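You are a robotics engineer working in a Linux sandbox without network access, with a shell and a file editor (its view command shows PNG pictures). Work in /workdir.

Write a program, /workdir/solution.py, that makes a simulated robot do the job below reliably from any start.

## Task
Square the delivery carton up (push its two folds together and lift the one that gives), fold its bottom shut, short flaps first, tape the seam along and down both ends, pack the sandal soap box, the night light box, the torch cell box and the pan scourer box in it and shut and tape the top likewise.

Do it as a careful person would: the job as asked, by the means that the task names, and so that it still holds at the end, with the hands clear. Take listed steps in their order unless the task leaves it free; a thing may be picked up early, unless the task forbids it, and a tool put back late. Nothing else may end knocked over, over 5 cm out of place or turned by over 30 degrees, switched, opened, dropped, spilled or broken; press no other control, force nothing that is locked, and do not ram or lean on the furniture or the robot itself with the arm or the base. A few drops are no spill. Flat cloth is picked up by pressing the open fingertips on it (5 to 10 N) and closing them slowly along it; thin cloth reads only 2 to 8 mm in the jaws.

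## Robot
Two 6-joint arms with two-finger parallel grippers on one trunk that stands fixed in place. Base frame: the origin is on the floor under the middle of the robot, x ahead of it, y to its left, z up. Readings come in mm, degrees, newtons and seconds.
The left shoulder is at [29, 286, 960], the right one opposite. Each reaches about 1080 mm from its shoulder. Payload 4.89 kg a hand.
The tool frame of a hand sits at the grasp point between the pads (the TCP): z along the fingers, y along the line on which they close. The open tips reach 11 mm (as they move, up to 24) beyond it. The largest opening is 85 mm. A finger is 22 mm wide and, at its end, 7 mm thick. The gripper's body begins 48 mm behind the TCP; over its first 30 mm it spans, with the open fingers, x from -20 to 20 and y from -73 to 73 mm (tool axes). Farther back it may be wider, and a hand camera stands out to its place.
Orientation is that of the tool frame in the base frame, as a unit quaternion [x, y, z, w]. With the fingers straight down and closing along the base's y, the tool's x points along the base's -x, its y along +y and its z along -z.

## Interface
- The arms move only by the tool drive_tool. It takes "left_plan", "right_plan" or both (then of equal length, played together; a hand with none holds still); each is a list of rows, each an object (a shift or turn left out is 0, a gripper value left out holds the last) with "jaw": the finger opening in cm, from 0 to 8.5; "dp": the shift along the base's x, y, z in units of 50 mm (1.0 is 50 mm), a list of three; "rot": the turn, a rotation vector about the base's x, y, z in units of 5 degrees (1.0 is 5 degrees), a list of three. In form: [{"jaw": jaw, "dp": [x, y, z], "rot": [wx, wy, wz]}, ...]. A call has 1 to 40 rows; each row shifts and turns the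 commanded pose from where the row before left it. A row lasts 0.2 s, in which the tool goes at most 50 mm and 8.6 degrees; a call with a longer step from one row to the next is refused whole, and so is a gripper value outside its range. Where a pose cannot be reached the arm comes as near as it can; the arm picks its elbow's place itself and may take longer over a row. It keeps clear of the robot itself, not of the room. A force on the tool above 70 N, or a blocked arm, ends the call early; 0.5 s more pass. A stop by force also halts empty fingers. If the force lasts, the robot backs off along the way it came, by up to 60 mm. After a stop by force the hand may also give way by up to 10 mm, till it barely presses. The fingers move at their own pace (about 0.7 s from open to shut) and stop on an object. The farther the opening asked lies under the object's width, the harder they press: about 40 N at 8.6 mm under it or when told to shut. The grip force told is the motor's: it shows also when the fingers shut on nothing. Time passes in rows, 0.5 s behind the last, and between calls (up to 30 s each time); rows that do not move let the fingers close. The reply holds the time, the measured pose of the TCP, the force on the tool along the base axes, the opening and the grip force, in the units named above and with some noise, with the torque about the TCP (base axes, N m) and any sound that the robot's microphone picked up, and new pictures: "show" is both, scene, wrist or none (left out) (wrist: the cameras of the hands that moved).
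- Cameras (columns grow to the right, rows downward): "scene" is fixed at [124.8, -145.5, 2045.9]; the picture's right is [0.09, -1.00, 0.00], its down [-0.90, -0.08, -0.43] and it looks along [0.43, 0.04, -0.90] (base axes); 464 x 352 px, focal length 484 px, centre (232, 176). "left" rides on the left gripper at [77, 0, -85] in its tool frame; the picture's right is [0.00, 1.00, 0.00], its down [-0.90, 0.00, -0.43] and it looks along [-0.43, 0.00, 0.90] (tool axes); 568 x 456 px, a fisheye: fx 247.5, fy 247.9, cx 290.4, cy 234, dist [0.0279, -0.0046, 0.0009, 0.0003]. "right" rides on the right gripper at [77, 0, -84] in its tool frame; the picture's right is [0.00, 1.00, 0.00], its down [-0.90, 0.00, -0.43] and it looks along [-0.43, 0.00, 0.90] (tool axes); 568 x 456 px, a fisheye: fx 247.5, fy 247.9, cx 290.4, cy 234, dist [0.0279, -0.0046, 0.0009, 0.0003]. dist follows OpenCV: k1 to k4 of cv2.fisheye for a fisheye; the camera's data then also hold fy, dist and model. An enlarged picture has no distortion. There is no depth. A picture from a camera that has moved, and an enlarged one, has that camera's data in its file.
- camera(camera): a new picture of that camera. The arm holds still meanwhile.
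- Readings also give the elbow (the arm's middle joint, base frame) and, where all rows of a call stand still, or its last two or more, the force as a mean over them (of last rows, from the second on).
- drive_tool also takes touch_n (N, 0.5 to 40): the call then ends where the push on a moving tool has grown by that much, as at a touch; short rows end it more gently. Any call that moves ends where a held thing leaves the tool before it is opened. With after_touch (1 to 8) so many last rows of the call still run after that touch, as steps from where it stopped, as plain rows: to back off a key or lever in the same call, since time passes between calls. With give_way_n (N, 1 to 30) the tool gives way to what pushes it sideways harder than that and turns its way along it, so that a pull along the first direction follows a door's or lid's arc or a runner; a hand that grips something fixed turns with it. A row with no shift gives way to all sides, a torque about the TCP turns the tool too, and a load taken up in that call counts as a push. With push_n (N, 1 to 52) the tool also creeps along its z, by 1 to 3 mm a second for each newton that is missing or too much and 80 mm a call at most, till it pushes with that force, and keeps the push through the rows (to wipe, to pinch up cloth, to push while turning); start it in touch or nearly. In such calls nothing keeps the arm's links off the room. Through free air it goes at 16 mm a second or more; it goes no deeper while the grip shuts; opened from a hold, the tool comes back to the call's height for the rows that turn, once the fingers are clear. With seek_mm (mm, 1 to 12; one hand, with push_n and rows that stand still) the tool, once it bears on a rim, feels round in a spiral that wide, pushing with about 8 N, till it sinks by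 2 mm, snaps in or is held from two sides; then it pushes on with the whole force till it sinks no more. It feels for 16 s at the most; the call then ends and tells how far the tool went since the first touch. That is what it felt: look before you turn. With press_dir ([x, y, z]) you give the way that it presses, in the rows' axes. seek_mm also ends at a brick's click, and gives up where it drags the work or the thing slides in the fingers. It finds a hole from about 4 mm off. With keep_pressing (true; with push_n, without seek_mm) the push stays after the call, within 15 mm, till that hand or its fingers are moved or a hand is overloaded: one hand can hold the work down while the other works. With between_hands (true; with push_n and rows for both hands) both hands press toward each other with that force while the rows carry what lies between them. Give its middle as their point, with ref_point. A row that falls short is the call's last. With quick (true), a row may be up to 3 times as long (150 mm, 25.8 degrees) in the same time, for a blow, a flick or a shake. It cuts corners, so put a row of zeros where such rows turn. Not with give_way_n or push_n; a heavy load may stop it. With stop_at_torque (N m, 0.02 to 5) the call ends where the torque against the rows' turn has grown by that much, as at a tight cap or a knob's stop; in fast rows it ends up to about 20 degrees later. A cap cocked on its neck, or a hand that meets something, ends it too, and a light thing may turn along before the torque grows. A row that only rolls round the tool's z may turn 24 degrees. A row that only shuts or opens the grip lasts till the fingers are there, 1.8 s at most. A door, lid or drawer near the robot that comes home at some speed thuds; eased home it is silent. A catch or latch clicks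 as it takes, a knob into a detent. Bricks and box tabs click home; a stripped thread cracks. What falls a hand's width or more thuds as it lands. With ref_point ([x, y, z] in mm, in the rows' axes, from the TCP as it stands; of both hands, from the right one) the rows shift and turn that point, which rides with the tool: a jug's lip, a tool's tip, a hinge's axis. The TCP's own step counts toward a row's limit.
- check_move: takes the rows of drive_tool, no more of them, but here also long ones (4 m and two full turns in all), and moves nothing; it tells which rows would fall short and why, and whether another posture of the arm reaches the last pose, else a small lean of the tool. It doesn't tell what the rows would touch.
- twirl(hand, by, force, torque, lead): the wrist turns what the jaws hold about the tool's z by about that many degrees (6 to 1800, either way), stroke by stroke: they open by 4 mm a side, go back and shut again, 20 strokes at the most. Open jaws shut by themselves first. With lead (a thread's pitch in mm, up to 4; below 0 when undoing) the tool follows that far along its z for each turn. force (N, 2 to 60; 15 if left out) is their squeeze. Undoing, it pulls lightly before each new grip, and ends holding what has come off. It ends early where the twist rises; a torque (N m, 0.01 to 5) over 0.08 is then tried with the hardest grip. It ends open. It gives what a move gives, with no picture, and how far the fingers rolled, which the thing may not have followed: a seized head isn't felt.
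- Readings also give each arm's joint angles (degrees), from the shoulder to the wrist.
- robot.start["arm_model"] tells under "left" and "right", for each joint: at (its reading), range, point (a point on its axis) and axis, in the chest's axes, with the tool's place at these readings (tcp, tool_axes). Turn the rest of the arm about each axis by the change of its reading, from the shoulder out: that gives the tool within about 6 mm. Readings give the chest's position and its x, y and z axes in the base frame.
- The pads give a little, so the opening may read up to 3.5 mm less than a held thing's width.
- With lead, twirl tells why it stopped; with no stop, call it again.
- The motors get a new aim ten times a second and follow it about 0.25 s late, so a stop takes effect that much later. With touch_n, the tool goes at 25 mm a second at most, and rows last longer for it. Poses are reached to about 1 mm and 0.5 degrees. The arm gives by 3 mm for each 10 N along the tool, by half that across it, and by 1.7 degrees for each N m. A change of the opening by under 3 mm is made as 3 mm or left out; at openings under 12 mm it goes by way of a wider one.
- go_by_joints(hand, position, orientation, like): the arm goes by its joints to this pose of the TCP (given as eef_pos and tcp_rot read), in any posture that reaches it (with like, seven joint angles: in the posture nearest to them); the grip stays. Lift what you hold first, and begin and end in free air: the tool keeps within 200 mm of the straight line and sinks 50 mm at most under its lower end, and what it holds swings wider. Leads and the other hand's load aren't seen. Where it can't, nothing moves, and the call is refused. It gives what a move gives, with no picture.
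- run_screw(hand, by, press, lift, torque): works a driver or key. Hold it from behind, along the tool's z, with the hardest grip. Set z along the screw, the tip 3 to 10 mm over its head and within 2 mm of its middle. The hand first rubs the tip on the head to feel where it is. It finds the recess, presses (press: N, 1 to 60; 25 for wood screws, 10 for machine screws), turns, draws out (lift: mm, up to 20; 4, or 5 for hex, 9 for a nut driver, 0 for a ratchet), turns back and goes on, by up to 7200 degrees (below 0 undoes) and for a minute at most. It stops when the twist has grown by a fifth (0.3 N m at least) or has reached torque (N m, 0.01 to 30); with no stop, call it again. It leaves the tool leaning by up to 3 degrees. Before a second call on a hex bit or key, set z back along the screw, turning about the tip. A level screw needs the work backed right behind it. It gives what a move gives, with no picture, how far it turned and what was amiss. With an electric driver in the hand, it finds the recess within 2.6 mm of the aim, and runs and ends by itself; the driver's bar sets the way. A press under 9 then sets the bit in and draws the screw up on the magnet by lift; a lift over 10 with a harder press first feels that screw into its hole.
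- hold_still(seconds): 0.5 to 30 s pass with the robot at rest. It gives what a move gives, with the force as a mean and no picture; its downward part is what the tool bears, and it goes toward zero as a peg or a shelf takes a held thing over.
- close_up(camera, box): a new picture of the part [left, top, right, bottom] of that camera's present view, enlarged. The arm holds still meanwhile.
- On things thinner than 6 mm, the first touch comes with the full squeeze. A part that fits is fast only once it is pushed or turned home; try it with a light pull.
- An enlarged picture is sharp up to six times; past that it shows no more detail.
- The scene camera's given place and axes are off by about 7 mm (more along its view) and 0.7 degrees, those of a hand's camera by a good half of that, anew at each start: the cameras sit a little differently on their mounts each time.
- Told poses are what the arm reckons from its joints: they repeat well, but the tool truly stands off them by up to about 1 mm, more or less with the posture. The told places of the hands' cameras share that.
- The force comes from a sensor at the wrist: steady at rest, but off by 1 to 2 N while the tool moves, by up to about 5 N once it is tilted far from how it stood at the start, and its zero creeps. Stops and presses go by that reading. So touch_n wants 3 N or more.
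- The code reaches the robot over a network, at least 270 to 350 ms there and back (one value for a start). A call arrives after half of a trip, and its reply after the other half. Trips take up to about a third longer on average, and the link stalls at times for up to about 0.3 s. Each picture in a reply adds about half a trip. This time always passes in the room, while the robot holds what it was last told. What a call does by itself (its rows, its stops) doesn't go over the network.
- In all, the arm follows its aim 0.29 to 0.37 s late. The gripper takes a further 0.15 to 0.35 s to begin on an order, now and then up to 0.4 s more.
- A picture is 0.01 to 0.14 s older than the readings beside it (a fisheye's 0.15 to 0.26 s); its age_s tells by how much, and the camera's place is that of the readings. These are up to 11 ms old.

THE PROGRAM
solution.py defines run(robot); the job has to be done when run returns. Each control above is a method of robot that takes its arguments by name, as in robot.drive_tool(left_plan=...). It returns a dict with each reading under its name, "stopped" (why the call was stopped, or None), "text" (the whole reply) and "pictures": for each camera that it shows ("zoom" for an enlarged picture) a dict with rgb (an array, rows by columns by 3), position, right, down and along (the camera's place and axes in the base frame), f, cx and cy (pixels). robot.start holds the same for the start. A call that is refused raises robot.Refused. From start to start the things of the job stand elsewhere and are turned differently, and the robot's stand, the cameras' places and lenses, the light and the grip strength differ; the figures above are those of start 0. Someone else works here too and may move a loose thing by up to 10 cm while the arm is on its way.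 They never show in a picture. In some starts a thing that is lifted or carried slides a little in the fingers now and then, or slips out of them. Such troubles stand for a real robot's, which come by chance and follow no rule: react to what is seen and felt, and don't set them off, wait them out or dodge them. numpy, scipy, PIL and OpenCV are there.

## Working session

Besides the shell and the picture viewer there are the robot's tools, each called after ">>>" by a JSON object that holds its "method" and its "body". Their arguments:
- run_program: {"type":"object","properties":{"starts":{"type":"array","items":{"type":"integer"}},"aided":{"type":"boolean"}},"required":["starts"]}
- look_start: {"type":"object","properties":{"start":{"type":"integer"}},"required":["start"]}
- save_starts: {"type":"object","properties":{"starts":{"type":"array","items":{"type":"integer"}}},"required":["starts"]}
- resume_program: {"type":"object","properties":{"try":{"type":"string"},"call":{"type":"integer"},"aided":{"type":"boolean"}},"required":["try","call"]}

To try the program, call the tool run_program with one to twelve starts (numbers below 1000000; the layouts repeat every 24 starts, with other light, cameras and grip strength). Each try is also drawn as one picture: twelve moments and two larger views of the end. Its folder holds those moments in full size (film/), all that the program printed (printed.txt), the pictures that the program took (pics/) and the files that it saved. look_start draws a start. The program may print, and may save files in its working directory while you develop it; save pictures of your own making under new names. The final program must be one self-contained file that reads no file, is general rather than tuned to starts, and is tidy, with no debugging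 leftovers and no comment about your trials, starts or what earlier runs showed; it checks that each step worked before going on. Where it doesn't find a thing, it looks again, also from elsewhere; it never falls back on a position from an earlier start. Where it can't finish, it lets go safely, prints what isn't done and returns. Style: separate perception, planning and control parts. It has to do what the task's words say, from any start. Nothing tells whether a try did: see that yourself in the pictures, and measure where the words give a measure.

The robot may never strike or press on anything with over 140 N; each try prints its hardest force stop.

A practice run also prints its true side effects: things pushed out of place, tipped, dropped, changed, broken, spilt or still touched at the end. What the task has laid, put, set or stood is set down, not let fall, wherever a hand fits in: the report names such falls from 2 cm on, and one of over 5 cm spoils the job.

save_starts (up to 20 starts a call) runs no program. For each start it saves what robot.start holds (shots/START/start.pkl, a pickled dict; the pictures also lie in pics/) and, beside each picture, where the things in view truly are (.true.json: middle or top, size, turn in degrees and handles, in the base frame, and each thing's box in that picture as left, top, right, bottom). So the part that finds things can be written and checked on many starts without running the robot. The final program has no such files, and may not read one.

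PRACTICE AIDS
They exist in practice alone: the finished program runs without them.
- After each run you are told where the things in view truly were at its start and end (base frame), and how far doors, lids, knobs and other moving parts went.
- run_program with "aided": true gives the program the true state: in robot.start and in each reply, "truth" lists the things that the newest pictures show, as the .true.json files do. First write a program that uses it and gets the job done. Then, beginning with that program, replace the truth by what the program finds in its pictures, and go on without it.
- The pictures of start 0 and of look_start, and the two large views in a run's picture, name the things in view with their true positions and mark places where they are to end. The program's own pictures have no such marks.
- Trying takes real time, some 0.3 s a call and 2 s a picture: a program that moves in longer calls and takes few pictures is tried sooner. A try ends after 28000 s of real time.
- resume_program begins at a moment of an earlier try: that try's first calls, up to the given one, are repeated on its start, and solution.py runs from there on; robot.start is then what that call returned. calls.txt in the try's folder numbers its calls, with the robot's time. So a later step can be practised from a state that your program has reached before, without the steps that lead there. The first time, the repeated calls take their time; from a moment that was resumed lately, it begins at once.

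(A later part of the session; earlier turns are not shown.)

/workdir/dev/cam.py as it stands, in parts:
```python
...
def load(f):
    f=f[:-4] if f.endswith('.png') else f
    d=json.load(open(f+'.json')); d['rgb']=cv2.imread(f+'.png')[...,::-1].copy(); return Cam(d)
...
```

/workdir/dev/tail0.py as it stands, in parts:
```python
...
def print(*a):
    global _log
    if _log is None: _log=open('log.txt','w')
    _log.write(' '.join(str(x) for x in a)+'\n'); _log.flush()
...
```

```bash
cd /workdir/dev; for f in base0.py vk.py st0.py st1.py st2.py gun0.py g1.py cam.py mk.sh last.sh; do echo "#### $f"; cat $f; done
```

```text
#### base0.py
import math, json, pickle
import numpy as np, cv2
from scipy.spatial.transform import Rotation as Rot
np.set_printoptions(precision=1,suppress=True,linewidth=200)
X,Y,Z=np.eye(3)
def unit(v):
    v=np.asarray(v,float); return v/np.linalg.norm(v)
def sind(a): return math.sin(math.radians(a))
def cosd(a): return math.cos(math.radians(a))
def turn(axis,deg): return Rot.from_rotvec(unit(axis)*math.radians(deg)).as_matrix()
def frame(z,y=None,x=None):
    z=unit(z)
    if y is not None:
        y=np.asarray(y,float); y=unit(y-z*(y@z)); x=np.cross(y,z)
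    else:
        x=np.asarray(x,float); x=unit(x-z*(x@z)); y=np.cross(z,x)
    return np.column_stack([x,y,z])
class Done(Exception): pass
class Bot:
    def __init__(s,robot):
        s.r=robot; s.last=robot.start; s.cmd={}; s.T={}
        s.sync()
    def sync(s,hands=('left','right')):
        for h in hands: s.cmd[h]=s.pose(h)
    def pose(s,h):
        return np.array(s.last[h+'_eef_pos'],float), Rot.from_quat(s.last[h+'_tcp_rot']).as_matrix()
    def F(s,h): return np.array(s.last[h+'_ft_force'])
    def go(s,left=None,right=None,step=40,rstep=8,**kw):
        """way points (p,R,jaw) ; lists of both hands run together"""
        W={h:w for h,w in (('left',left),('right',right)) if w}
        n=max(len(w) for w in W.values()); pl={h:[] for h in W}
        for i in range(n):
            seg={};k=1
            for h,w in W.items():
                p,R=s.cmd[h]; wp=w[i] if i<len(w) else (None,None)
                q=p if wp[0] is None else np.asarray(wp[0],float); Q=R if wp[1] is None else wp[1]
                rv=np.degrees(Rot.from_matrix(Q@R.T).as_rotvec())
                k=max(k,math.ceil(np.linalg.norm(q-p)/step-1e-6),math.ceil(np.linalg.norm(rv)/rstep-1e-6))
                seg[h]=(q-p,rv,wp[2] if len(wp)>2 else None); s.cmd[h]=(q,Q)
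            for h,(d,rv,j) in seg.items():
                row={'dp':[float(v) for v in d/k/50],'rot':[float(v) for v in rv/k/5]}
                if j is not None: row['jaw']=j/10
                pl[h]+=[row]*k
        n=len(next(iter(pl.values())))
        for i in range(0,n,40):
            s.last=s.r.drive_tool(**{h+'_plan':v[i:i+40] for h,v in pl.items()},**kw)
            if s.last['stopped']:
                print('STOP',s.last['stopped'][:75]); s.sync(); break
        for h in W:
            p,R=s.pose(h)
            if np.linalg.norm(p-s.cmd[h][0])>20 or Rot.from_matrix(R@s.cmd[h][1].T).magnitude()>0.15:
                print('DEVIATION',h,s.last['text']); raise Done
        for t in s.last.get('truth') or []: s.T[t['name'].replace('delivery carton ','')]=t
        return s.last
    def rep(s,tag='',truth=False):
        o=f"{tag} t={s.last['time_s']}"
        for h in ('left','right'):
            p,R=s.pose(h); e=np.degrees(Rot.from_matrix(R@s.cmd[h][1].T).magnitude())
            o+=f" | {h[0]} {np.round(p).astype(int).tolist()} F{s.F(h).tolist()} w{s.last[h+'_width']:.0f}".replace(', ',',')
        extra=[k for k in s.last if not k.startswith(('left','right','chest','stopped')) and k not in('stopped','text','time_s','truth','pictures')]
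        for k in extra: o+=f' {k}={s.last[k]}'
        print(o)
        if truth:
            o='    '
            for t in s.last.get('truth') or []:
                n=t['name']
                if n=='delivery carton': o+=f"C{t['centre']} yaw{t['yaw']} tilt{t['tilt']} "
                elif 'now' in t and abs(t['now'])>0.6 and not n.endswith(('back wall',)): o+=''.join(w[0] for w in n.split()[2:])+f"={t['now']:.0f} "
            print(o)
    def look(s,tag='',cam='scene'):
        s.last=s.r.camera(camera=cam) if False else s.r.drive_tool(left_plan=[{'dp':[0,0,0]}],show='scene') 
        s.rep(tag,True)
#### vk.py
# vectorised kinematics
LIM=np.array([[-170,170],[-95,112],[2,164],[-66,273],[-170,170],[-175,175]],float)
def dot(a,b): return (a*b).sum(-1)
def vik(hand,p,R):
    """joint angles, reach slack (mm) and link points for poses p[...,3], R[...,3,3]"""
    M=np.array([1,-1 if hand=='left' else 1,1.])
    B=np.array([60,-420,960.]); z=R[...,2]*M; x=R[...,0]*M
    W=p*M-242*z; d=W-B; r=np.hypot(d[...,0],d[...,1])
    q1=np.arctan2(d[...,1],d[...,0])-np.arcsin(np.minimum(134/r,1))
    o=np.zeros_like(q1); e=np.stack([np.cos(q1),np.sin(q1),o],-1); n=np.stack([-np.sin(q1),np.cos(q1),o],-1)
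    w=np.cross(z,n); w/=np.linalg.norm(w,axis=-1,keepdims=True)+1e-9
    q5=np.arccos(np.clip(dot(z,n),-1,1)); P5=W-100*w
    rho=dot(P5-B,e); ze=P5[...,2]-B[2]; D=np.hypot(rho,ze)
    q3=np.arccos(np.clip((D*D-425**2-392**2)/(2*425*392),-1,1))
    q2=np.arctan2(rho,ze)-np.arctan2(392*np.sin(q3),425+392*np.cos(q3))
    q4=q2+q3-np.arctan2(-w[...,2],dot(w,e))
    q6=np.arctan2(dot(x,np.cross(w,z)),-dot(x,w))
    q=np.degrees(np.stack([q1,q2,q3,q4,q5,q6],-1))
    slack=np.minimum.reduce([817-D,D-130,r-150,(q[...,4]-10)*4,(168-q[...,4])*4,(q[...,3]+64)*4,(271-q[...,3])*4,(173-np.abs(q[...,5]))*4])
    E=B+425*(e*np.sin(q2)[...,None]+Z*np.cos(q2)[...,None])
    pts=dict(S=(B+138*n)*M,E1=(E+138*n)*M,E2=(E+7*n)*M,W1=(P5-127*n)*M,P5=P5*M,W=W*M,w=w*M,n=n*M,B=(B+0*n)*M)
    return q,slack,pts
def hand_balls(j):
    out=[(0,0,-75,25),(80,0,-98,19),(55,0,-112,10),(-38,0,-100,20)]+[(0,0,-k,41) for k in(125,165,205,242,258)]
    for s in(-1,1): out+=[(0,s*(j/2+3),8,10),(0,s*(j/2+5),-10,11),(0,s*(j/2+15),-32,15),(0,s*(42+j/7),-65,19)]
    return np.array(out,float)
def balls(hand,p,R,local):
    q,slack,k=vik(hand,p,R); C=[];r=[]
    def cap(a,b,ra,rb,n):
        for t in np.linspace(0,1,n): C.append(a+(b-a)*t); r.append(ra+(rb-ra)*t)
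    cap(k['S'],k['E1'],64,62,6); cap(k['E2'],k['W1'],60,44,8); cap(k['W1'],k['P5'],45,43,3); cap(k['P5']-15*k['w'],k['W'],43,42,3)
    C=np.concatenate([np.stack(C,-2),p[...,None,:]+np.einsum('...ij,kj->...ki',R,local[:,:3])],-2)
    return q,slack,C,np.r_[r,local[:,3]]
def gap(Ca,ra,Cb,rb):
    return (np.linalg.norm(Ca[...,:,None,:]-Cb[...,None,:,:],axis=-1)-ra[:,None]-rb[None,:]).min((-1,-2))
def selfgap(C,r):
    g=gap(C[...,:5,:],r[:5],C[...,17:,:],r[17:])
    t=np.hypot(np.hypot(C[...,8:,0],np.maximum(np.abs(C[...,8:,1])-420,0)),np.maximum(C[...,8:,2]-900,0))-90-r[8:]
    return np.minimum(g,t.min(-1))
#### st0.py
def tipl(j): return float(np.interp(j,[0,20,40,52,60,70,85],[24,23.5,21.7,20,18.5,16,11]))
def tip(p,R,j=0,dx=0): return (np.asarray(p,float)-R[:,2]*tipl(j)-R[:,0]*dx,R,j)
def square(b,o,u,v,shift=70,hold=20):
    P=lambda a,c,h: o+a*u+c*v+h*Z
    def Lpose(t,a):
        R=frame(u*sind(t)-Z*cosd(t),x=-u); return tip(P(a,0,1.5+22*sind(t)),R,60,-11)
    def Rpose(t,a,h,d):
        R=frame(u*sind(t)-Z*cosd(t),x=u); return tip(P(a,0,h)+R[:,2]*d,R,60,-11)
    RR=frame(-Z,x=u)
    b.go(left=[(P(-125,0,150),frame(-Z,x=-u),60)],right=[(P(290,0,150),RR,60)])
    b.go(left=[Lpose(0,-114)],right=[(P(290,0,20),RR)])
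    b.go(right=[(b.cmd['right'][0]-u*40,RR)],touch_n=6)
    a0=(b.cmd['right'][0]-o)@u-11
    b.go(right=[Rpose(0,a0-2,16,8),Rpose(0,a0-22,36,8)],step=3);b.rep('lift')
    st={'m':0}
    def pose(th):
        sh=min(shift,max(st['m'],150*(1-cosd(th)))); st['m']=sh; al=-114+sh
        return Lpose(np.clip((th-40)*0.7,0,48),al),Rpose(np.clip((th-50)*0.5,0,30),al+220+150*cosd(th)+5*sind(th),150*sind(th)+6,12)
    def sweep(a,c,**kw):
        w=[pose(t) for t in np.linspace(a,c,max(2,int(abs(c-a)/4)))]
        b.go(left=[x[0] for x in w],right=[x[1] for x in w],step=15,rstep=4,**kw); b.rep(f'th{c}',True)
    sweep(25,116,show='scene'); sweep(116,122,show='scene')
    b.r.hold_still(seconds=hold)
    sweep(122,68,show='scene')
    b.go(left=[(b.cmd['left'][0]-u*25+Z*10,None)],right=[(b.cmd['right'][0]+u*20,None)],show='scene'); b.rep('free',True)
    return P(shift,0,0)
def clamp(C,u,d,gap,tau=40,j=70):
    out={}
    for h,s in(('left',-1),('right',1)):
        R=frame(-s*u*cosd(tau)-d*sind(tau),x=d); out[h]=[tip(C+s*u*gap,R,j,11)]
    return out
def cat(ws): return {h:sum((w[h] for w in ws),[]) for h in('left','right')}
def standup(b,o,u,v):
    d=lambda a: Z*cosd(a+25)+v*sind(a+25)
    C=o+Z*77+u*10
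    b.go(left=[(b.cmd['left'][0]-u*30+Z*150,None)],right=[(b.cmd['right'][0]+u*20+Z*40,None)])
    mid={'left':[(C-u*170+Z*120,frame(-Z,x=v))],'right':[(C+u*170+Z*120,frame(-Z,x=v))]}
    b.go(left=[(C-u*170+Z*120,frame(-Z,x=-v))],right=[(C+u*170+Z*120,frame(-Z,x=-v))])
    b.go(**cat([clamp(C+Z*60,u,d(-45),150),clamp(C,u,d(-45),140)]))
    b.go(**clamp(C,u,d(-45),114),step=5,show='scene'); b.rep('near',True)
    b.go(**clamp(C,u,d(-45),108),step=2,show='scene'); b.rep('squeeze',True)
    b.go(**cat([clamp(C+Z*80,u,d(-45),108)]+[clamp(C+Z*80,u,d(a),108) for a in range(-40,46,5)]),step=15,show='scene'); b.rep('turned',True)
    C=C+Z*(126.5-77)
    b.go(**clamp(C,u,d(45),108),step=5,show='scene'); b.rep('down',True)
    b.go(**clamp(C,u,d(45),130),step=4)
    b.go(**clamp(C+Z*170,u,d(-10),170),show='scene'); b.rep('free',True)
    return C
#### st1.py
def flap_pose(H,n,phi,r,lean,j=0):
    e=Z*cosd(phi)+n*sind(phi); o=-n*cosd(phi)+Z*sind(phi)
    R=frame(-Z*cosd(lean)+n*sind(lean),x=-n)
    return tip(H+r*e+(1.7+11*abs(R[:,0]@o))*o,R,j)
def roll_to(b,h,p,az):
    """tool down, camera to azimuth az, by the way that keeps the wrist roll in range"""
    q6=b.last[h+'_joint angles'][6]; x=b.cmd[h][1][:,0]; a0=math.degrees(math.atan2(x[1],x[0]))
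    d=(az-a0+180)%360-180; s=1 if h=='left' else -1
    if abs(q6+s*d)>175: d-=360*np.sign(d)
    p0=b.cmd[h][0]
    return [(p0+(p-p0)*t,frame(-Z,x=[cosd(a0+d*t),sind(a0+d*t),0])) for t in(.33,.67,1)]
def azim(v): return math.degrees(math.atan2(v[1],v[0]))
def fold_pair(b,top,nl,half,phi,lean,r,hold):
    """nl: inward direction of the left hand's flap"""
    def at(f,dz=0,out=0):
        return {h:[(lambda w:(w[0]+Z*dz-n*out,w[1],w[2]))(flap_pose(top-n*half,n,f,r,lean))] for h,n in(('left',nl),('right',-nl))}
    a=at(0,70,15)
    b.go(**{h:roll_to(b,h,a[h][0][0]-n*40,azim(-n)) for h,n in(('left',nl),('right',-nl))})
    b.go(**cat([a,at(0,0,10)])); b.rep('ready')
    b.go(**cat([at(f) for f in np.arange(0,60.1,5)]),step=8); b.rep('60')
    b.go(**cat([at(f) for f in np.linspace(65,phi,8)]),step=8,show='scene'); b.rep('folded',True)
    b.r.hold_still(seconds=hold); b.look('held')
    b.go(**cat([at(f) for f in np.linspace(phi,20,8)]+[at(20,60,20)]),step=20,show='scene'); b.rep('free',True)
#### st2.py
def long_pose(H,n,side,phi,r,lean,j=0):
    e=Z*cosd(phi)+n*sind(phi); o=-n*cosd(phi)+Z*sind(phi)
    R=frame(-Z*cosd(lean)-side*sind(lean),x=side)
    return tip(H+r*e+(1.7+(7+6*cosd(phi))*cosd(phi)+11*sind(lean)*sind(phi))*o,R,j)
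def centre(b):
    t=b.T['delivery carton']; u=np.array([cosd(t['yaw']),sind(t['yaw']),0]); v=np.cross(Z,u)
    c=np.array(t['centre'])+v*76.5; c[2]=0
    return c,u,v
def long_flaps(b,top,u,v,hold):
    def at(f,dz=0,out=0):
        return {h:[(lambda w:(w[0]+Z*dz-n*out,w[1],w[2]))(long_pose(top-n*76.5,n,s,f,52,28))] for h,n,s in(('left',v,-u),('right',-v,u))}
    b.go(**cat([at(0,70,15),at(0,0,10)])); b.rep('ready')
    b.go(**cat([at(f) for f in np.arange(0,30.1,5)]),step=8,touch_n=16,show='scene'); b.rep('30',True)
    if b.last['stopped']: raise Done
    b.go(**cat([at(f) for f in np.arange(35,85.1,5)]),step=8,show='scene'); b.rep('85',True)
    for f in(90,94,98):
        b.go(**at(f),step=2,show='scene'); b.rep(f'{f}',True)
    b.r.hold_still(seconds=hold)
    b.go(**cat([at(f) for f in np.linspace(90,20,8)]+[at(20,60,20)]),step=20,show='scene'); b.rep('free',True)
def straddle(top,u,a,h,lean=28,j=85):
    R=frame(-Z*cosd(lean)+u*sind(lean),x=-u)
    return tip(top+u*a+Z*(h+1.7+11*sind(lean)),R,j)
def long_seq(b,o,zt,u,v,hold):
    top=o+Z*zt
    def at(n,s,f,dz=0,out=0,r=52):
        w=long_pose(top-n*76.5,n,s,f,r,28); return (w[0]+Z*dz-n*out,w[1],w[2])
    RR=frame(-Z,x=-v); pr=lambda h: tip(top-v*40+Z*h,RR,85)
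    b.go(left=[at(-v,-u,0,70,15),at(-v,-u,0,70,15),at(-v,-u,0,0,10,60)],right=[pr(130),pr(30),pr(-12)],step=20,show='scene'); b.rep('pressed',True)
    b.go(left=[at(-v,-u,f,r=60-f/6) for f in np.arange(0,40.1,5)],step=8,touch_n=16,show='scene'); b.rep('40',True)
    if b.last['stopped']: raise Done
    b.go(left=[at(-v,-u,f,r=60-f/6) for f in np.arange(45,85.1,5)],step=8,show='scene'); b.rep('85',True)
    for f in(90,94):
        b.go(left=[at(-v,-u,f,r=45)],step=2,show='scene'); b.rep(f'{f}',True)
    b.go(right=[pr(90),(pr(90)[0]-v*50+u*30,RR),at(v,u,0,70,15),at(v,u,0,0,10,60)],show='scene'); b.rep('B',True)
    b.go(right=[at(v,u,f,r=60-f/6) for f in np.arange(0,85.1,5)],step=8,show='scene'); b.rep('85',True)
    for f in(90,94):
        b.go(right=[at(v,u,f,r=45)],step=2,show='scene'); b.rep(f'{f}',True)
    b.r.hold_still(seconds=hold)
    ff=np.linspace(90,40,5)
    b.go(left=[at(-v,-u,f) for f in ff]+[at(-v,-u,40,60,10)],right=[at(v,u,f) for f in ff]+[at(v,u,40,60,10)],step=20,show='scene'); b.rep('free',True)
#### gun0.py
S=math.sqrt(.5)
GRIP_P=np.array([40,0,3.]); GRIP_R=frame([S,0,-S],x=[S,0,S]); ROLLER=np.array([234,-35,-1.5])
def gunpose(c,m,lean):
    """roller centre c, travel direction m, lean (deg, handle ahead)"""
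    gx=-Z*cosd(lean)-m*sind(lean); gz=np.cross(Z,m); G=np.column_stack([gx,np.cross(gz,gx),gz])
    return c+G@(GRIP_P-ROLLER),G@GRIP_R
#### g1.py
class Tape:
    def __init__(s,b,top,m,F0): s.b=b; s.top=top; s.m=m; s.F0=F0; s.v=np.cross(m,Z)
    def C(s,a,h): return s.top+s.m*a+Z*h
    def P(s,a,h,lean): return gunpose(s.C(a,h),s.m,lean)
    def go(s,tag,pts,**kw):
        kw.setdefault('step',5); kw.setdefault('rstep',3)
        s.b.go(right=[s.P(*p) for p in pts],**kw); s.rp(tag)
    def rp(s,tag):
        b=s.b; m=s.m; v=s.v
        p,R=b.pose('right'); G=R@GRIP_R.T; c=p+G@(ROLLER-GRIP_P)-s.top; F=b.F('right')-s.F0
        print(f"{tag} c=({c@m:.1f},{c@v:.1f},{c[2]:.1f}) F=({F@m:.1f},{F@v:.1f},{F[2]:.1f}) M={b.last['right_moment']} w={b.last['right_width']:.0f} L={b.F('left').tolist()}",*[x for x in b.last['text'].split('\n') if 'sound' in x or 'hear' in x])
        if np.linalg.norm(F)>25: raise Done
#### cam.py
import json,cv2,numpy as np
class Cam:
    def __init__(s,d):
        s.p=np.array(d['position'],float); s.R=np.array([d['right'],d['down'],d['along']],float)
        s.f=d['f']; s.fy=d.get('fy',d['f']); s.cx=d['cx']; s.cy=d['cy']; s.k=d.get('dist') if d.get('model')=='fisheye' else None
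        s.rgb=d.get('rgb')
    def proj(s,P):
        c=(np.asarray(P,float)-s.p)@s.R.T
        if s.k is None:
            z=np.maximum(c[...,2],1e-6); return np.stack([s.cx+s.f*c[...,0]/z,s.cy+s.fy*c[...,1]/z],-1)
        r=np.hypot(c[...,0],c[...,1])+1e-9; t=np.arctan2(r,c[...,2]); k=s.k
        td=t*(1+k[0]*t**2+k[1]*t**4+k[2]*t**6+k[3]*t**8)
        return np.stack([s.cx+s.f*td*c[...,0]/r,s.cy+s.fy*td*c[...,1]/r],-1)
    def ray(s,uv):
        uv=np.asarray(uv,float); x=(uv[...,0]-s.cx)/s.f; y=(uv[...,1]-s.cy)/s.fy
        if s.k is None: c=np.stack([x,y,np.ones_like(x)],-1)
        else:
            td=np.hypot(x,y)+1e-9; t=td.copy(); k=s.k
            for _ in range(8): t=td/(1+k[0]*t**2+k[1]*t**4+k[2]*t**6+k[3]*t**8)
            c=np.stack([np.sin(t)*x/td,np.sin(t)*y/td,np.cos(t)],-1)
        c=c/np.linalg.norm(c,axis=-1,keepdims=True)
        return c@s.R
    def onz(s,uv,z):
        d=s.ray(uv); return s.p+d*((z-s.p[2])/d[...,2])[...,None]
    def ortho(s,o,ex,ey,w,h,res):
        u,v=np.meshgrid(np.arange(w)*res,np.arange(h)*res)
        P=np.array(o)+u[...,None]*np.array(ex)+v[...,None]*np.array(ey)
        m=s.proj(P).astype(np.float32)
        return cv2.remap(s.rgb,m[...,0],m[...,1],cv2.INTER_LINEAR)
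def load(f):
    f=f[:-4] if f.endswith('.png') else f
    d=json.load(open(f+'.json')); d['rgb']=cv2.imread(f+'.png')[...,::-1].copy(); return Cam(d)
def tri(obs):
    A=np.zeros((3,3)); b=np.zeros(3)
    for c,uv in obs:
        d=c.ray(uv); M=np.eye(3)-np.outer(d,d); A+=M; b+=M@c.p
    X=np.linalg.solve(A,b); return X,[np.round(c.proj(X)-uv,1).tolist() for c,uv in obs]
#### mk.sh
#!/bin/bash
cd /workdir; cat dev/base0.py dev/kin.py "$@" dev/tail0.py > solution.py
#### last.sh
#!/bin/bash
d=$(ls -d /workdir/runs/* | tail -1); echo $d; cat $(find $d -name log.txt) | head -${1:-100} | cut -c1-${2:-220}
```

```bash
cd /workdir/dev; cat s1.py; cat e9.py e10.py e11.py; cat mont.py; cat mock.py | head -80; ls ../shots/0 ../shots/0/pics; cat ../shots/0/pics/000_scene.true.json | head -c 5000
```

```text
exec(open('/workdir/dev/base0.py').read()); exec(open('/workdir/dev/vk.py').read()); exec(open('/workdir/dev/st0.py').read())
import sys
st=pickle.load(open('/workdir/shots/1/start.pkl','rb'))
for h in('left','right'):
    print(vik(h,np.array(st[h+'_eef_pos']),Rot.from_quat(st[h+'_tcp_rot']).as_matrix())[0],st[h+'_joint angles'])
ROLLER=np.array([234,-35,-1.5]); GP=np.array([40,0,3.])
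GB=np.array([(-40,0,0,20),(0,0,0,20),(60,0,0,20),(130,23,0,58),(180,-10,0,35),(225,-28,0,32)],float)
def setup(g):
    GR=frame([cosd(g),0,-sind(g)],x=[sind(g),0,cosd(g)])
    loc=np.vstack([hand_balls(22),np.c_[(GB[:,:3]-GP)@GR,GB[:,3]]])
    def gp(c,m,lean):
        gx=-Z*cosd(lean)-m*sind(lean); gz=np.cross(Z,m); G=np.column_stack([gx,np.cross(gz,gx),gz])
        return c+G@(GP-ROLLER),G@GR
    return gp,loc
def stack(ps): return np.array([p[0] for p in ps]),np.array([p[1] for p in ps])
def evalc(top,az,g,l0):
    gp,loc=setup(g); m=np.array([cosd(az),sind(az),0]); s=np.cross(Z,m)
    A=[gp(top+m*a+Z*h,m,l) for a,h,l in((-135,-55,l0),(-125,10,l0),(-60,12,l0))]
    B=[gp(top+m*a+Z*h,m,l) for a,h,l in((100,12,50),(126,0,52),(126,-55,52),(130,-55,20))]
    q,sl,C,r=balls('right',*stack(A+B),loc); right=min(sl.min(),selfgap(C,r).min())
    ca=[(a,t,sg) for a in(40,70,95) for t in(0,15,30,45) for sg in(1,-1)]
    P=[tip(top+m*a+Z*11*sind(t),frame(-Z*cosd(t)-m*sind(t),x=m*sg),70) for a,t,sg in ca]
    q,sl,CL,rl=balls('left',*stack(P),hand_balls(70))
    sa=np.minimum.reduce([sl,selfgap(CL,rl),gap(CL[:,None],rl,C[None,:3],r).min(1)])
    cb=[(a,b,t,z) for a in(-70,0) for b in(-50,0) for t in(20,35,50) for z in range(0,360,30)]
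    P=[]
    for a,b,t,z in cb:
        d=np.array([cosd(z),sind(z),0]); P.append(tip(top+m*a+s*b+Z*8,frame(-Z*cosd(t)-d*sind(t),x=d),20))
    q,sl,CL,rl=balls('left',*stack(P),hand_balls(20))
    sb=np.minimum.reduce([sl,selfgap(CL,rl),gap(CL[:,None],rl,C[None,3:],r).min(1)])
    return right,sa.max(),sb.max(),ca[sa.argmax()],cb[sb.argmax()]
if __name__=='__main__':
  for g in(45,):
    for c in((400,-260),(480,-240),(600,-240),(730,-240)):
        print('g',g,c)
        for az in range(75,286,15):
            o=''
            for zt in(918,843):
                r=max((evalc(np.array([*c,zt],float),az,g,l0)+(l0,) for l0 in(-15,10)),key=lambda r:min(r[:3]))
                o+=f'   {r[0]:5.0f}{r[1]:5.0f}{r[2]:5.0f} {r[3]}{r[4]} {r[5]}'.replace(', ',',').ljust(52)
            print(az,o)
def run(robot):
    b=Bot(robot); u=np.array([cosd(-97),sind(-97),0]); v=np.cross(Z,u); m=-u
    top=np.array([517,-252,918.7])
    T=Tape(b,top,m,np.array([1.1,0.6,-3.3]))
    def z(): robot.close_up(camera='right',box=[170,0,400,150])
    z()
    for h in(25,60,120):
        T.go(f'lift{h}',[(-45,h,0)]); z()
    print(b.last['text'])
    T.go('down',[(-45,20,0),(-45,10,0)]); T.go('roll',[(-25,10,0)]); z()
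    T.go('back',[(-55,10,0)])
    for l in(-25,-38,-46,-52,-58):
        T.go(f'tip{l}',[(-55,9,l)]); z()
    T.go('off',[(-55,60,-30)]); z()
    T.go('wall',[(-150,60,-25),(-150,-55,-25)],step=20); z()
    T.go('wall',[(-130,-55,-25)])
    T.go('press',[(-130,-55,-25)]*1,push_n=7,press_dir=list(m)); print(b.last['text'])
    T.go('up',[(-117,-35,-25)]); z()
def run(robot):
    b=Bot(robot); D=lambda az: frame(-Z,x=[cosd(az),sind(az),0])
    b.go(left=[(b.cmd['left'][0]*[1,1,0]+Z*1150,None),([520,150,1150],None)],right=[(b.cmd['right'][0]*[1,1,0]+Z*1150,None),([520,-450,1150],None)],show='both')
    for t in b.last['truth']:
        if t['name'] in('delivery carton','carton leaflet','red tape gun','picking tray'): print(t)
    # trunk probes with left arm
    for x,y in((0,0),(100,-100),(160,-100),(220,-100),(280,-100)):
        p=b.cmd['left'][0]; rows=[{'dp':list((np.array([x,y,1200.])-p)/50)}]+[{'dp':[0,0,-0.4]}]*24
        r=robot.check_move(left_plan=rows); print(x,y,r['text'][:330].replace('\n',' | '))
    c=b.T['delivery carton']; u=np.array([cosd(c['yaw']),sind(c['yaw']),0]); v=np.cross(Z,u); o=np.array(c['centre'])*[1,1,0]+u*75
    b.go(left=[(o+Y*150+Z*1050,D(90))],right=[(o-Y*150+Z*1050,D(270))],show='both')
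    b.go(right=[(np.array([450,-250,1100.]),frame([-.7,0,-.7],x=[-.7,0,.7])@np.diag([1,1,1]))],left=[([520,250,1100],None)],show='wrist') if 0 else None
    b.go(left=[(o+Y*150+Z*1000,D(150))],right=[(o-Y*150+Z*1000,D(210))],show='both')
    def at(dz,sh=0*X,a=0):
        Q=turn(Z,a); return {'left':[(o+sh+Q@(-u*120)+Z*(753+18.5+dz),Q@frame(-Z,x=-u if u[1]<-.5 else Y),60)],'right':[(o+sh+Q@(u*120)+Z*(753+18.5+dz),Q@frame(-Z,x=u if u[1]<-.5 else -Y),60)]}
    b.go(**at(120)); b.go(**at(10)); b.go(**at(-4),step=3,show='scene'); b.rep('press',True)
    sh=u*40 if u[1]<-.5 else -u*30
    b.go(**at(-4,sh),step=5,show='scene'); b.rep('drag',True)
    b.go(**cat([at(-4,sh,a) for a in range(-5,-26,-5)]),step=6,show='scene'); b.rep('turn',True)
    b.go(**at(100,sh,-25),show='scene'); b.rep('up',True)
def run(robot):
    b=Bot(robot); u=-Y; v=X; top=np.array([516.5,-246,917])
    def at(f,dz=0,out=0,r=58):
        o={}
        for h,n,s in(('left',v,-u),('right',-v,u)):
            e=Z*cosd(f)+n*sind(f); k=n*cosd(f)-Z*sind(f)
            R=frame(-Z*cosd(28)-s*sind(28),x=s)
            o[h]=[tip(top-n*76.5+r*e+k*(9*cosd(f)+5*sind(-f))-s*10+Z*dz+n*out,R,0)]
        return o
    a=at(0,80,15)
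    b.go(left=roll_to(b,'left',a['left'][0][0]-u*60,90),right=roll_to(b,'right',a['right'][0][0]+u*60,270))
    b.go(**cat([a,at(0,0,12)]),show='scene'); b.rep('ready',True)
    for f in(-10,-20,-35,-50):
        b.go(**cat([at(f+5),at(f)]),step=5,touch_n=20,show='scene'); b.rep(f'{f}',True)
        if b.last['stopped']: break
    robot.hold_still(seconds=3)
    b.go(**cat([at(-20),at(0,0,10),at(0,80,10)]),step=20,show='both'); b.rep('free',True)
import sys,cv2,numpy as np,os
def mont(files,out,cols=3,h=456,labels=True):
    ims=[]
    for f in files:
        rot=f.endswith('@'); f=f.rstrip('@')
        im=cv2.imread(f)
        if rot: im=im[::-1,::-1].copy()
        s=h/im.shape[0]; im=cv2.resize(im,None,fx=s,fy=s,interpolation=cv2.INTER_CUBIC if s>1 else cv2.INTER_AREA)
        if labels: cv2.putText(im,os.path.basename(f)[:-4],(3,14),0,0.45,(0,255,255),1)
        ims.append(im)
    w=max(i.shape[1] for i in ims)
    ims=[np.pad(i,((0,h-i.shape[0]),(0,w-i.shape[1]),(0,0))) for i in ims]
    while len(ims)%cols: ims.append(np.zeros_like(ims[0]))
    cv2.imwrite(out,np.vstack([np.hstack(ims[i:i+cols]) for i in range(0,len(ims),cols)]))
if __name__=='__main__':
    mont(sys.argv[3:],'/workdir/tmp/m.png',int(sys.argv[1]),int(sys.argv[2]))
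import sys,os
exec(open('/workdir/dev/base0.py').read()); exec(open('/workdir/dev/kin.py').read())
def spheres(arm,q,w):
    p,R,P,A=arm.fk(q); out=[]
    def cap(a,b,r,n):
        for t in np.linspace(0,1,n): out.append(np.r_[a+(b-a)*t,r])
    cap(P[1],P[2]-A[2]*((P[2]-P[1])@A[2]),60,8)
    cap(P[2],P[3],48,9); cap(P[3],P[4],45,4); cap(P[4],p-R[:,2]*242,42,4)
    cap(p-R[:,2]*270,p-R[:,2]*125,40,6)
    T=lambda x,y,z,r: out.append(np.r_[p+R@[x,y,z],r])
    for s in(-1,1):
        T(0,s*(w/2+3),8,10);T(0,s*(w/2+5),-10,11);T(0,s*(w/2+15),-32,15);T(0,s*(42+w/7),-65,19)
    T(0,0,-75,25);T(80,0,-98,19);T(55,0,-112,10);T(-38,0,-100,20)
    return np.array(out)
class Mock:
    class Refused(Exception): pass
    def __init__(s,st,verbose=True):
        s.start=st; s.A=arms(st); s.q={h:s.A[h].q0.copy() for h in s.A}; s.w={h:85. for h in s.A}; s.n=0; s.t=0
        s.c={h:(np.array(st[h+'_eef_pos'],float),Rot.from_quat(st[h+'_tcp_rot']).as_matrix()) for h in s.A}; s.verbose=verbose
    def reply(s):
        d={'stopped':None,'text':'','time_s':round(s.t,1),'pictures':{},'truth':[]}
        for h in s.A:
            d[h+'_eef_pos']=list(s.c[h][0]); d[h+'_tcp_rot']=list(Rot.from_matrix(s.c[h][1]).as_quat()); d[h+'_ft_force']=[0.,0,0]; d[h+'_moment']=[0,0,0]; d[h+'_width']=s.w[h]
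            d[h+'_joint angles']=list(np.insert(s.q[h],2,0))
        return d
    def drive_tool(s,left_plan=None,right_plan=None,**kw):
        pl={h:v for h,v in(('left',left_plan),('right',right_plan)) if v}; s.n+=1
        Q={h:[] for h in pl}; gap=1e9; low=1e9; bad=''
        for i in range(len(next(iter(pl.values())))):
            for h,v in pl.items():
                r=v[i]; p,R=s.c[h]; p=p+np.array(r.get('dp',[0,0,0]))*50; R=Rot.from_rotvec(np.radians(np.array(r.get('rot',[0,0,0]))*5.)).as_matrix()@R
                s.c[h]=(p,R); s.w[h]=r.get('jaw',s.w[h]/10)*10
                q=s.A[h].ik(p,R,s.q[h])
                if q is None: bad+=f' NOIK-{h}'; q=s.q[h]
                if ((q<s.A[h].lim[:,0])|(q>s.A[h].lim[:,1])).any() and 'LIM' not in bad: bad+=f' LIM-{h}'
                s.q[h]=q; Q[h].append(q)
            a,b=[spheres(s.A[h],s.q[h],s.w[h]) for h in('left','right')]
            gap=min(gap,(np.linalg.norm(a[:,None,:3]-b[None,:,:3],axis=2)-a[:,None,3]-b[None,:,3]).min())
            low=min(low,min((x[:25+6,2]-x[:25+6,3]).min() for x in(a,b))-740); s.t+=.2
        s.t+=.9
        o=f'{s.n:3d} gap{gap:.0f} low{low:.0f}'
        for h,v in Q.items():
            v=np.array(v); o+=f" {h[0]}{np.round(v[-1]).astype(int).tolist()} q5min{np.abs(v[:,4]).min():.0f}"
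        if s.verbose or bad: print(o.replace(', ',','),bad[:40])
        return s.reply()
    def hold_still(s,seconds): s.n+=1; s.t+=seconds; return s.reply()
    def camera(s,**k): s.n+=1; return s.reply()
    close_up=camera
if __name__=='__main__':
    ns={}; exec(open('/workdir/solution.py').read(),ns); ns['print']=lambda *a:None
    ns['run'](Mock(pickle.load(open(f'/workdir/shots/{sys.argv[1]}/start.pkl','rb'))))
../shots/0:
pics
start.pkl

../shots/0/pics:
000_left.json
000_left.png
000_left.true.json
000_right.json
000_right.png
000_right.true.json
000_scene.json
000_scene.png
000_scene.true.json
{"time_s": 0.0, "things": [{"name": "delivery carton", "centre": [710.0, -222.0, 742.0], "size": [220.0, 101.0, 4.0], "yaw": -40.0, "tilt": 0, "foot_top_z": [740.0, 743.0]}, {"name": "sandal soap box", "centre": [697.0, 136.0, 760.0], "size": [85.0, 52.0, 32.0], "yaw": 84.0, "tilt": 0, "foot_top_z": [744.0, 776.0], "box": [130, 166, 165, 191]}, {"name": "delivery carton inside", "top": [681.0, -256.0, 818.0], "size": [208.0, 138.0], "yaw": -40.0}, {"name": "night light box", "centre": [619.0, 140.0, 762.0], "size": [118.0, 42.0, 36.0], "yaw": 79.0, "tilt": 0, "foot_top_z": [744.0, 780.0], "box": [118, 189, 164, 217]}, {"name": "torch cell box", "centre": [543.0, 160.0, 758.0], "size": [104.0, 52.0, 28.0], "yaw": 83.0, "tilt": 0, "foot_top_z": [744.0, 772.0], "box": [108, 214, 151, 242]}, {"name": "pan scourer box", "centre": [465.0, 165.0, 763.0], "size": [95.0, 50.0, 38.0], "yaw": 78.0, "tilt": 0, "foot_top_z": [744.0, 782.0], "box": [102, 239, 144, 270]}, {"name": "picking tray", "centre": [581.0, 150.0, 747.0], "size": [160.0, 320.0, 14.0], "yaw": 81.0, "tilt": 0, "foot_top_z": [740.0, 754.0], "box": [90, 162, 179, 278]}, {"name": "delivery carton left bottom flap",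 "centre": [628.0, -264.0, 748.0], "handles": [[627.0, -302.0, 749.0]], "moves": "turns", "axis": [0.76, -0.65, 0.03], "pivot": [653.0, -234.0, 748.0], "now": 0.0, "shut_open": [90.0, 0.0], "box": [256, 188, 310, 240]}, {"name": "delivery carton front bottom flap", "centre": [653.0, -289.0, 742.0], "handles": [[606.0, -289.0, 742.0]], "moves": "turns", "axis": [-0.76, 0.65, 0.0], "pivot": [677.0, -260.0, 742.0], "now": 0.0, "shut_open": [90.0, 0.0], "box": [264, 188, 327, 241]}, {"name": "delivery carton left wall", "centre": [683.0, -199.0, 748.0], "moves": "turns", "axis": [-0.65, -0.76, 0.0], "pivot": [740.0, -247.0, 749.0], "now": 2.0, "shut_open": [90.0, 0.0], "box": [232, 167, 291, 222]}, {"name": "delivery carton back bottom flap", "centre": [767.0, -386.0, 751.0], "handles": [[775.0, -432.0, 751.0]], "moves": "turns", "axis": [0.76, -0.65, 0.0], "pivot": [791.0, -357.0, 751.0], "now": 0.0, "shut_open": [90.0, 0.0], "box": [293, 142, 360, 205]}, {"name": "delivery carton left top flap", "centre": [738.0, -134.0, 748.0], "handles": [[757.0, -111.0, 748.0]], "moves": "turns", "axis": [-0.76, 0.65, -0.03], "pivot": [714.0, -163.0, 748.0], "now": 0.0, "shut_open": [90.0, 0.0], "box": [215, 151, 267, 199]}, {"name": "delivery carton back wall", "centre": [824.0, -319.0, 751.0], "moves": "turns", "axis": [-0.65, -0.76, 0.0], "pivot": [908.0, -390.0, 749.0], "now": 178.0, "shut_open": [90.0, 0.0], "box": [267, 121, 341, 189]}, {"name": "delivery carton front top flap", "centre": [768.0, -154.0, 742.0], "handles": [[787.0, -131.0, 742.0]], "moves": "turns", "axis": [0.76, -0.65, 0.0], "pivot": [743.0, -183.0, 742.0], "now": 0.0, "shut_open": [90.0, 0.0], "box": [214, 150, 267, 199]}]}
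```

View /workdir/start0/pics/000_scene.png

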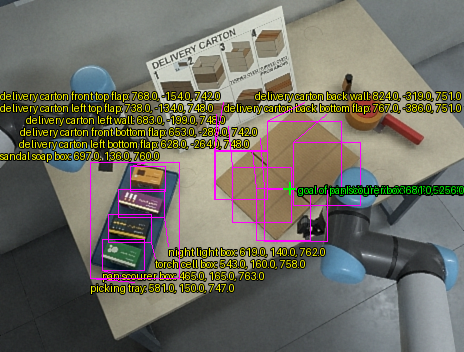

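```bash
cd /workdir; python3 dev/mont.py 4 352 $(for i in $(seq 0 11); do echo shots/$i/pics/000_scene.png; done); cp tmp/m.png tmp/m0.png;  python3 dev/mont.py 4 352 $(for i in $(seq 12 23); do echo shots/$i/pics/000_scene.png; done)
python3 - <<'E'
import json,glob
for i in range(24):
    T={}
    for f in glob.glob(f'/workdir/shots/{i}/pics/*.true.json'):
        for t in json.load(open(f))['things']: T[t['name']]=t
    o=f'{i:2d} '
    for n in('delivery carton','picking tray','red tape gun','carton leaflet'):
        t=T.get(n)
        o+= f"{n.split()[-1]}:({t['centre'][0]:.0f},{t['centre'][1]:.0f},{t['yaw']:.0f}) " if t else f'{n.split()[-1]}:- '
    print(o)
E
```

```text
 0 carton:(710,-222,-40) tray:(581,150,81) gun:- leaflet:- 
 1 carton:(514,-161,-90) tray:(586,121,108) gun:(490,-603,25) leaflet:(856,-277,-94) 
 2 carton:(484,43,-80) tray:(424,358,-95) gun:- leaflet:(826,93,-69) 
 3 carton:(401,-95,-107) tray:(393,243,-8) gun:- leaflet:(737,-134,-105) 
 4 carton:(718,-150,-57) tray:(670,120,86) gun:- leaflet:- 
 5 carton:(696,-109,-82) tray:(739,124,-106) gun:(656,-486,16) leaflet:- 
 6 carton:(544,-167,-79) tray:(534,121,-59) gun:(636,-568,16) leaflet:(909,-177,-87) 
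 7 carton:(471,-167,-70) tray:(509,137,74) gun:(486,-561,24) leaflet:(824,-210,-98) 
 8 carton:(613,-119,-73) tray:(552,133,104) gun:- leaflet:- 
 9 carton:(764,-180,-53) tray:(609,111,-75) gun:- leaflet:- 
10 carton:(386,-193,-104) tray:(460,163,157) gun:(432,-570,-6) leaflet:(730,-215,-85) 
11 carton:(777,-182,-78) tray:(758,139,119) gun:(894,-506,31) leaflet:- 
12 carton:(794,-150,-90) tray:(831,145,91) gun:(880,-577,19) leaflet:- 
13 carton:(366,-288,3) tray:(483,83,169) gun:(432,-586,17) leaflet:(745,-292,-91) 
14 carton:(624,-208,-65) tray:(678,141,136) gun:- leaflet:- 
15 carton:(431,-146,-93) tray:(525,151,-73) gun:(438,-504,10) leaflet:(767,-260,-100) 
16 carton:- tray:(655,83,39) gun:- leaflet:- 
17 carton:(410,-218,-97) tray:(504,104,-54) gun:(464,-641,-16) leaflet:(786,-281,-91) 
18 carton:(718,-164,-54) tray:(713,133,85) gun:(853,-559,24) leaflet:- 
19 carton:(785,-168,-64) tray:(562,78,12) gun:- leaflet:- 
20 carton:(462,-214,-102) tray:(529,128,40) gun:- leaflet:(767,-309,-98) 
21 carton:- tray:(785,91,-29) gun:(495,-583,3) leaflet:(936,-373,-114) 
22 carton:(802,-177,-75) tray:(746,159,100) gun:(936,-507,21) leaflet:- 
23 carton:(596,-126,-112) tray:(692,106,88) gun:- leaflet:(891,-335,-108) 
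```

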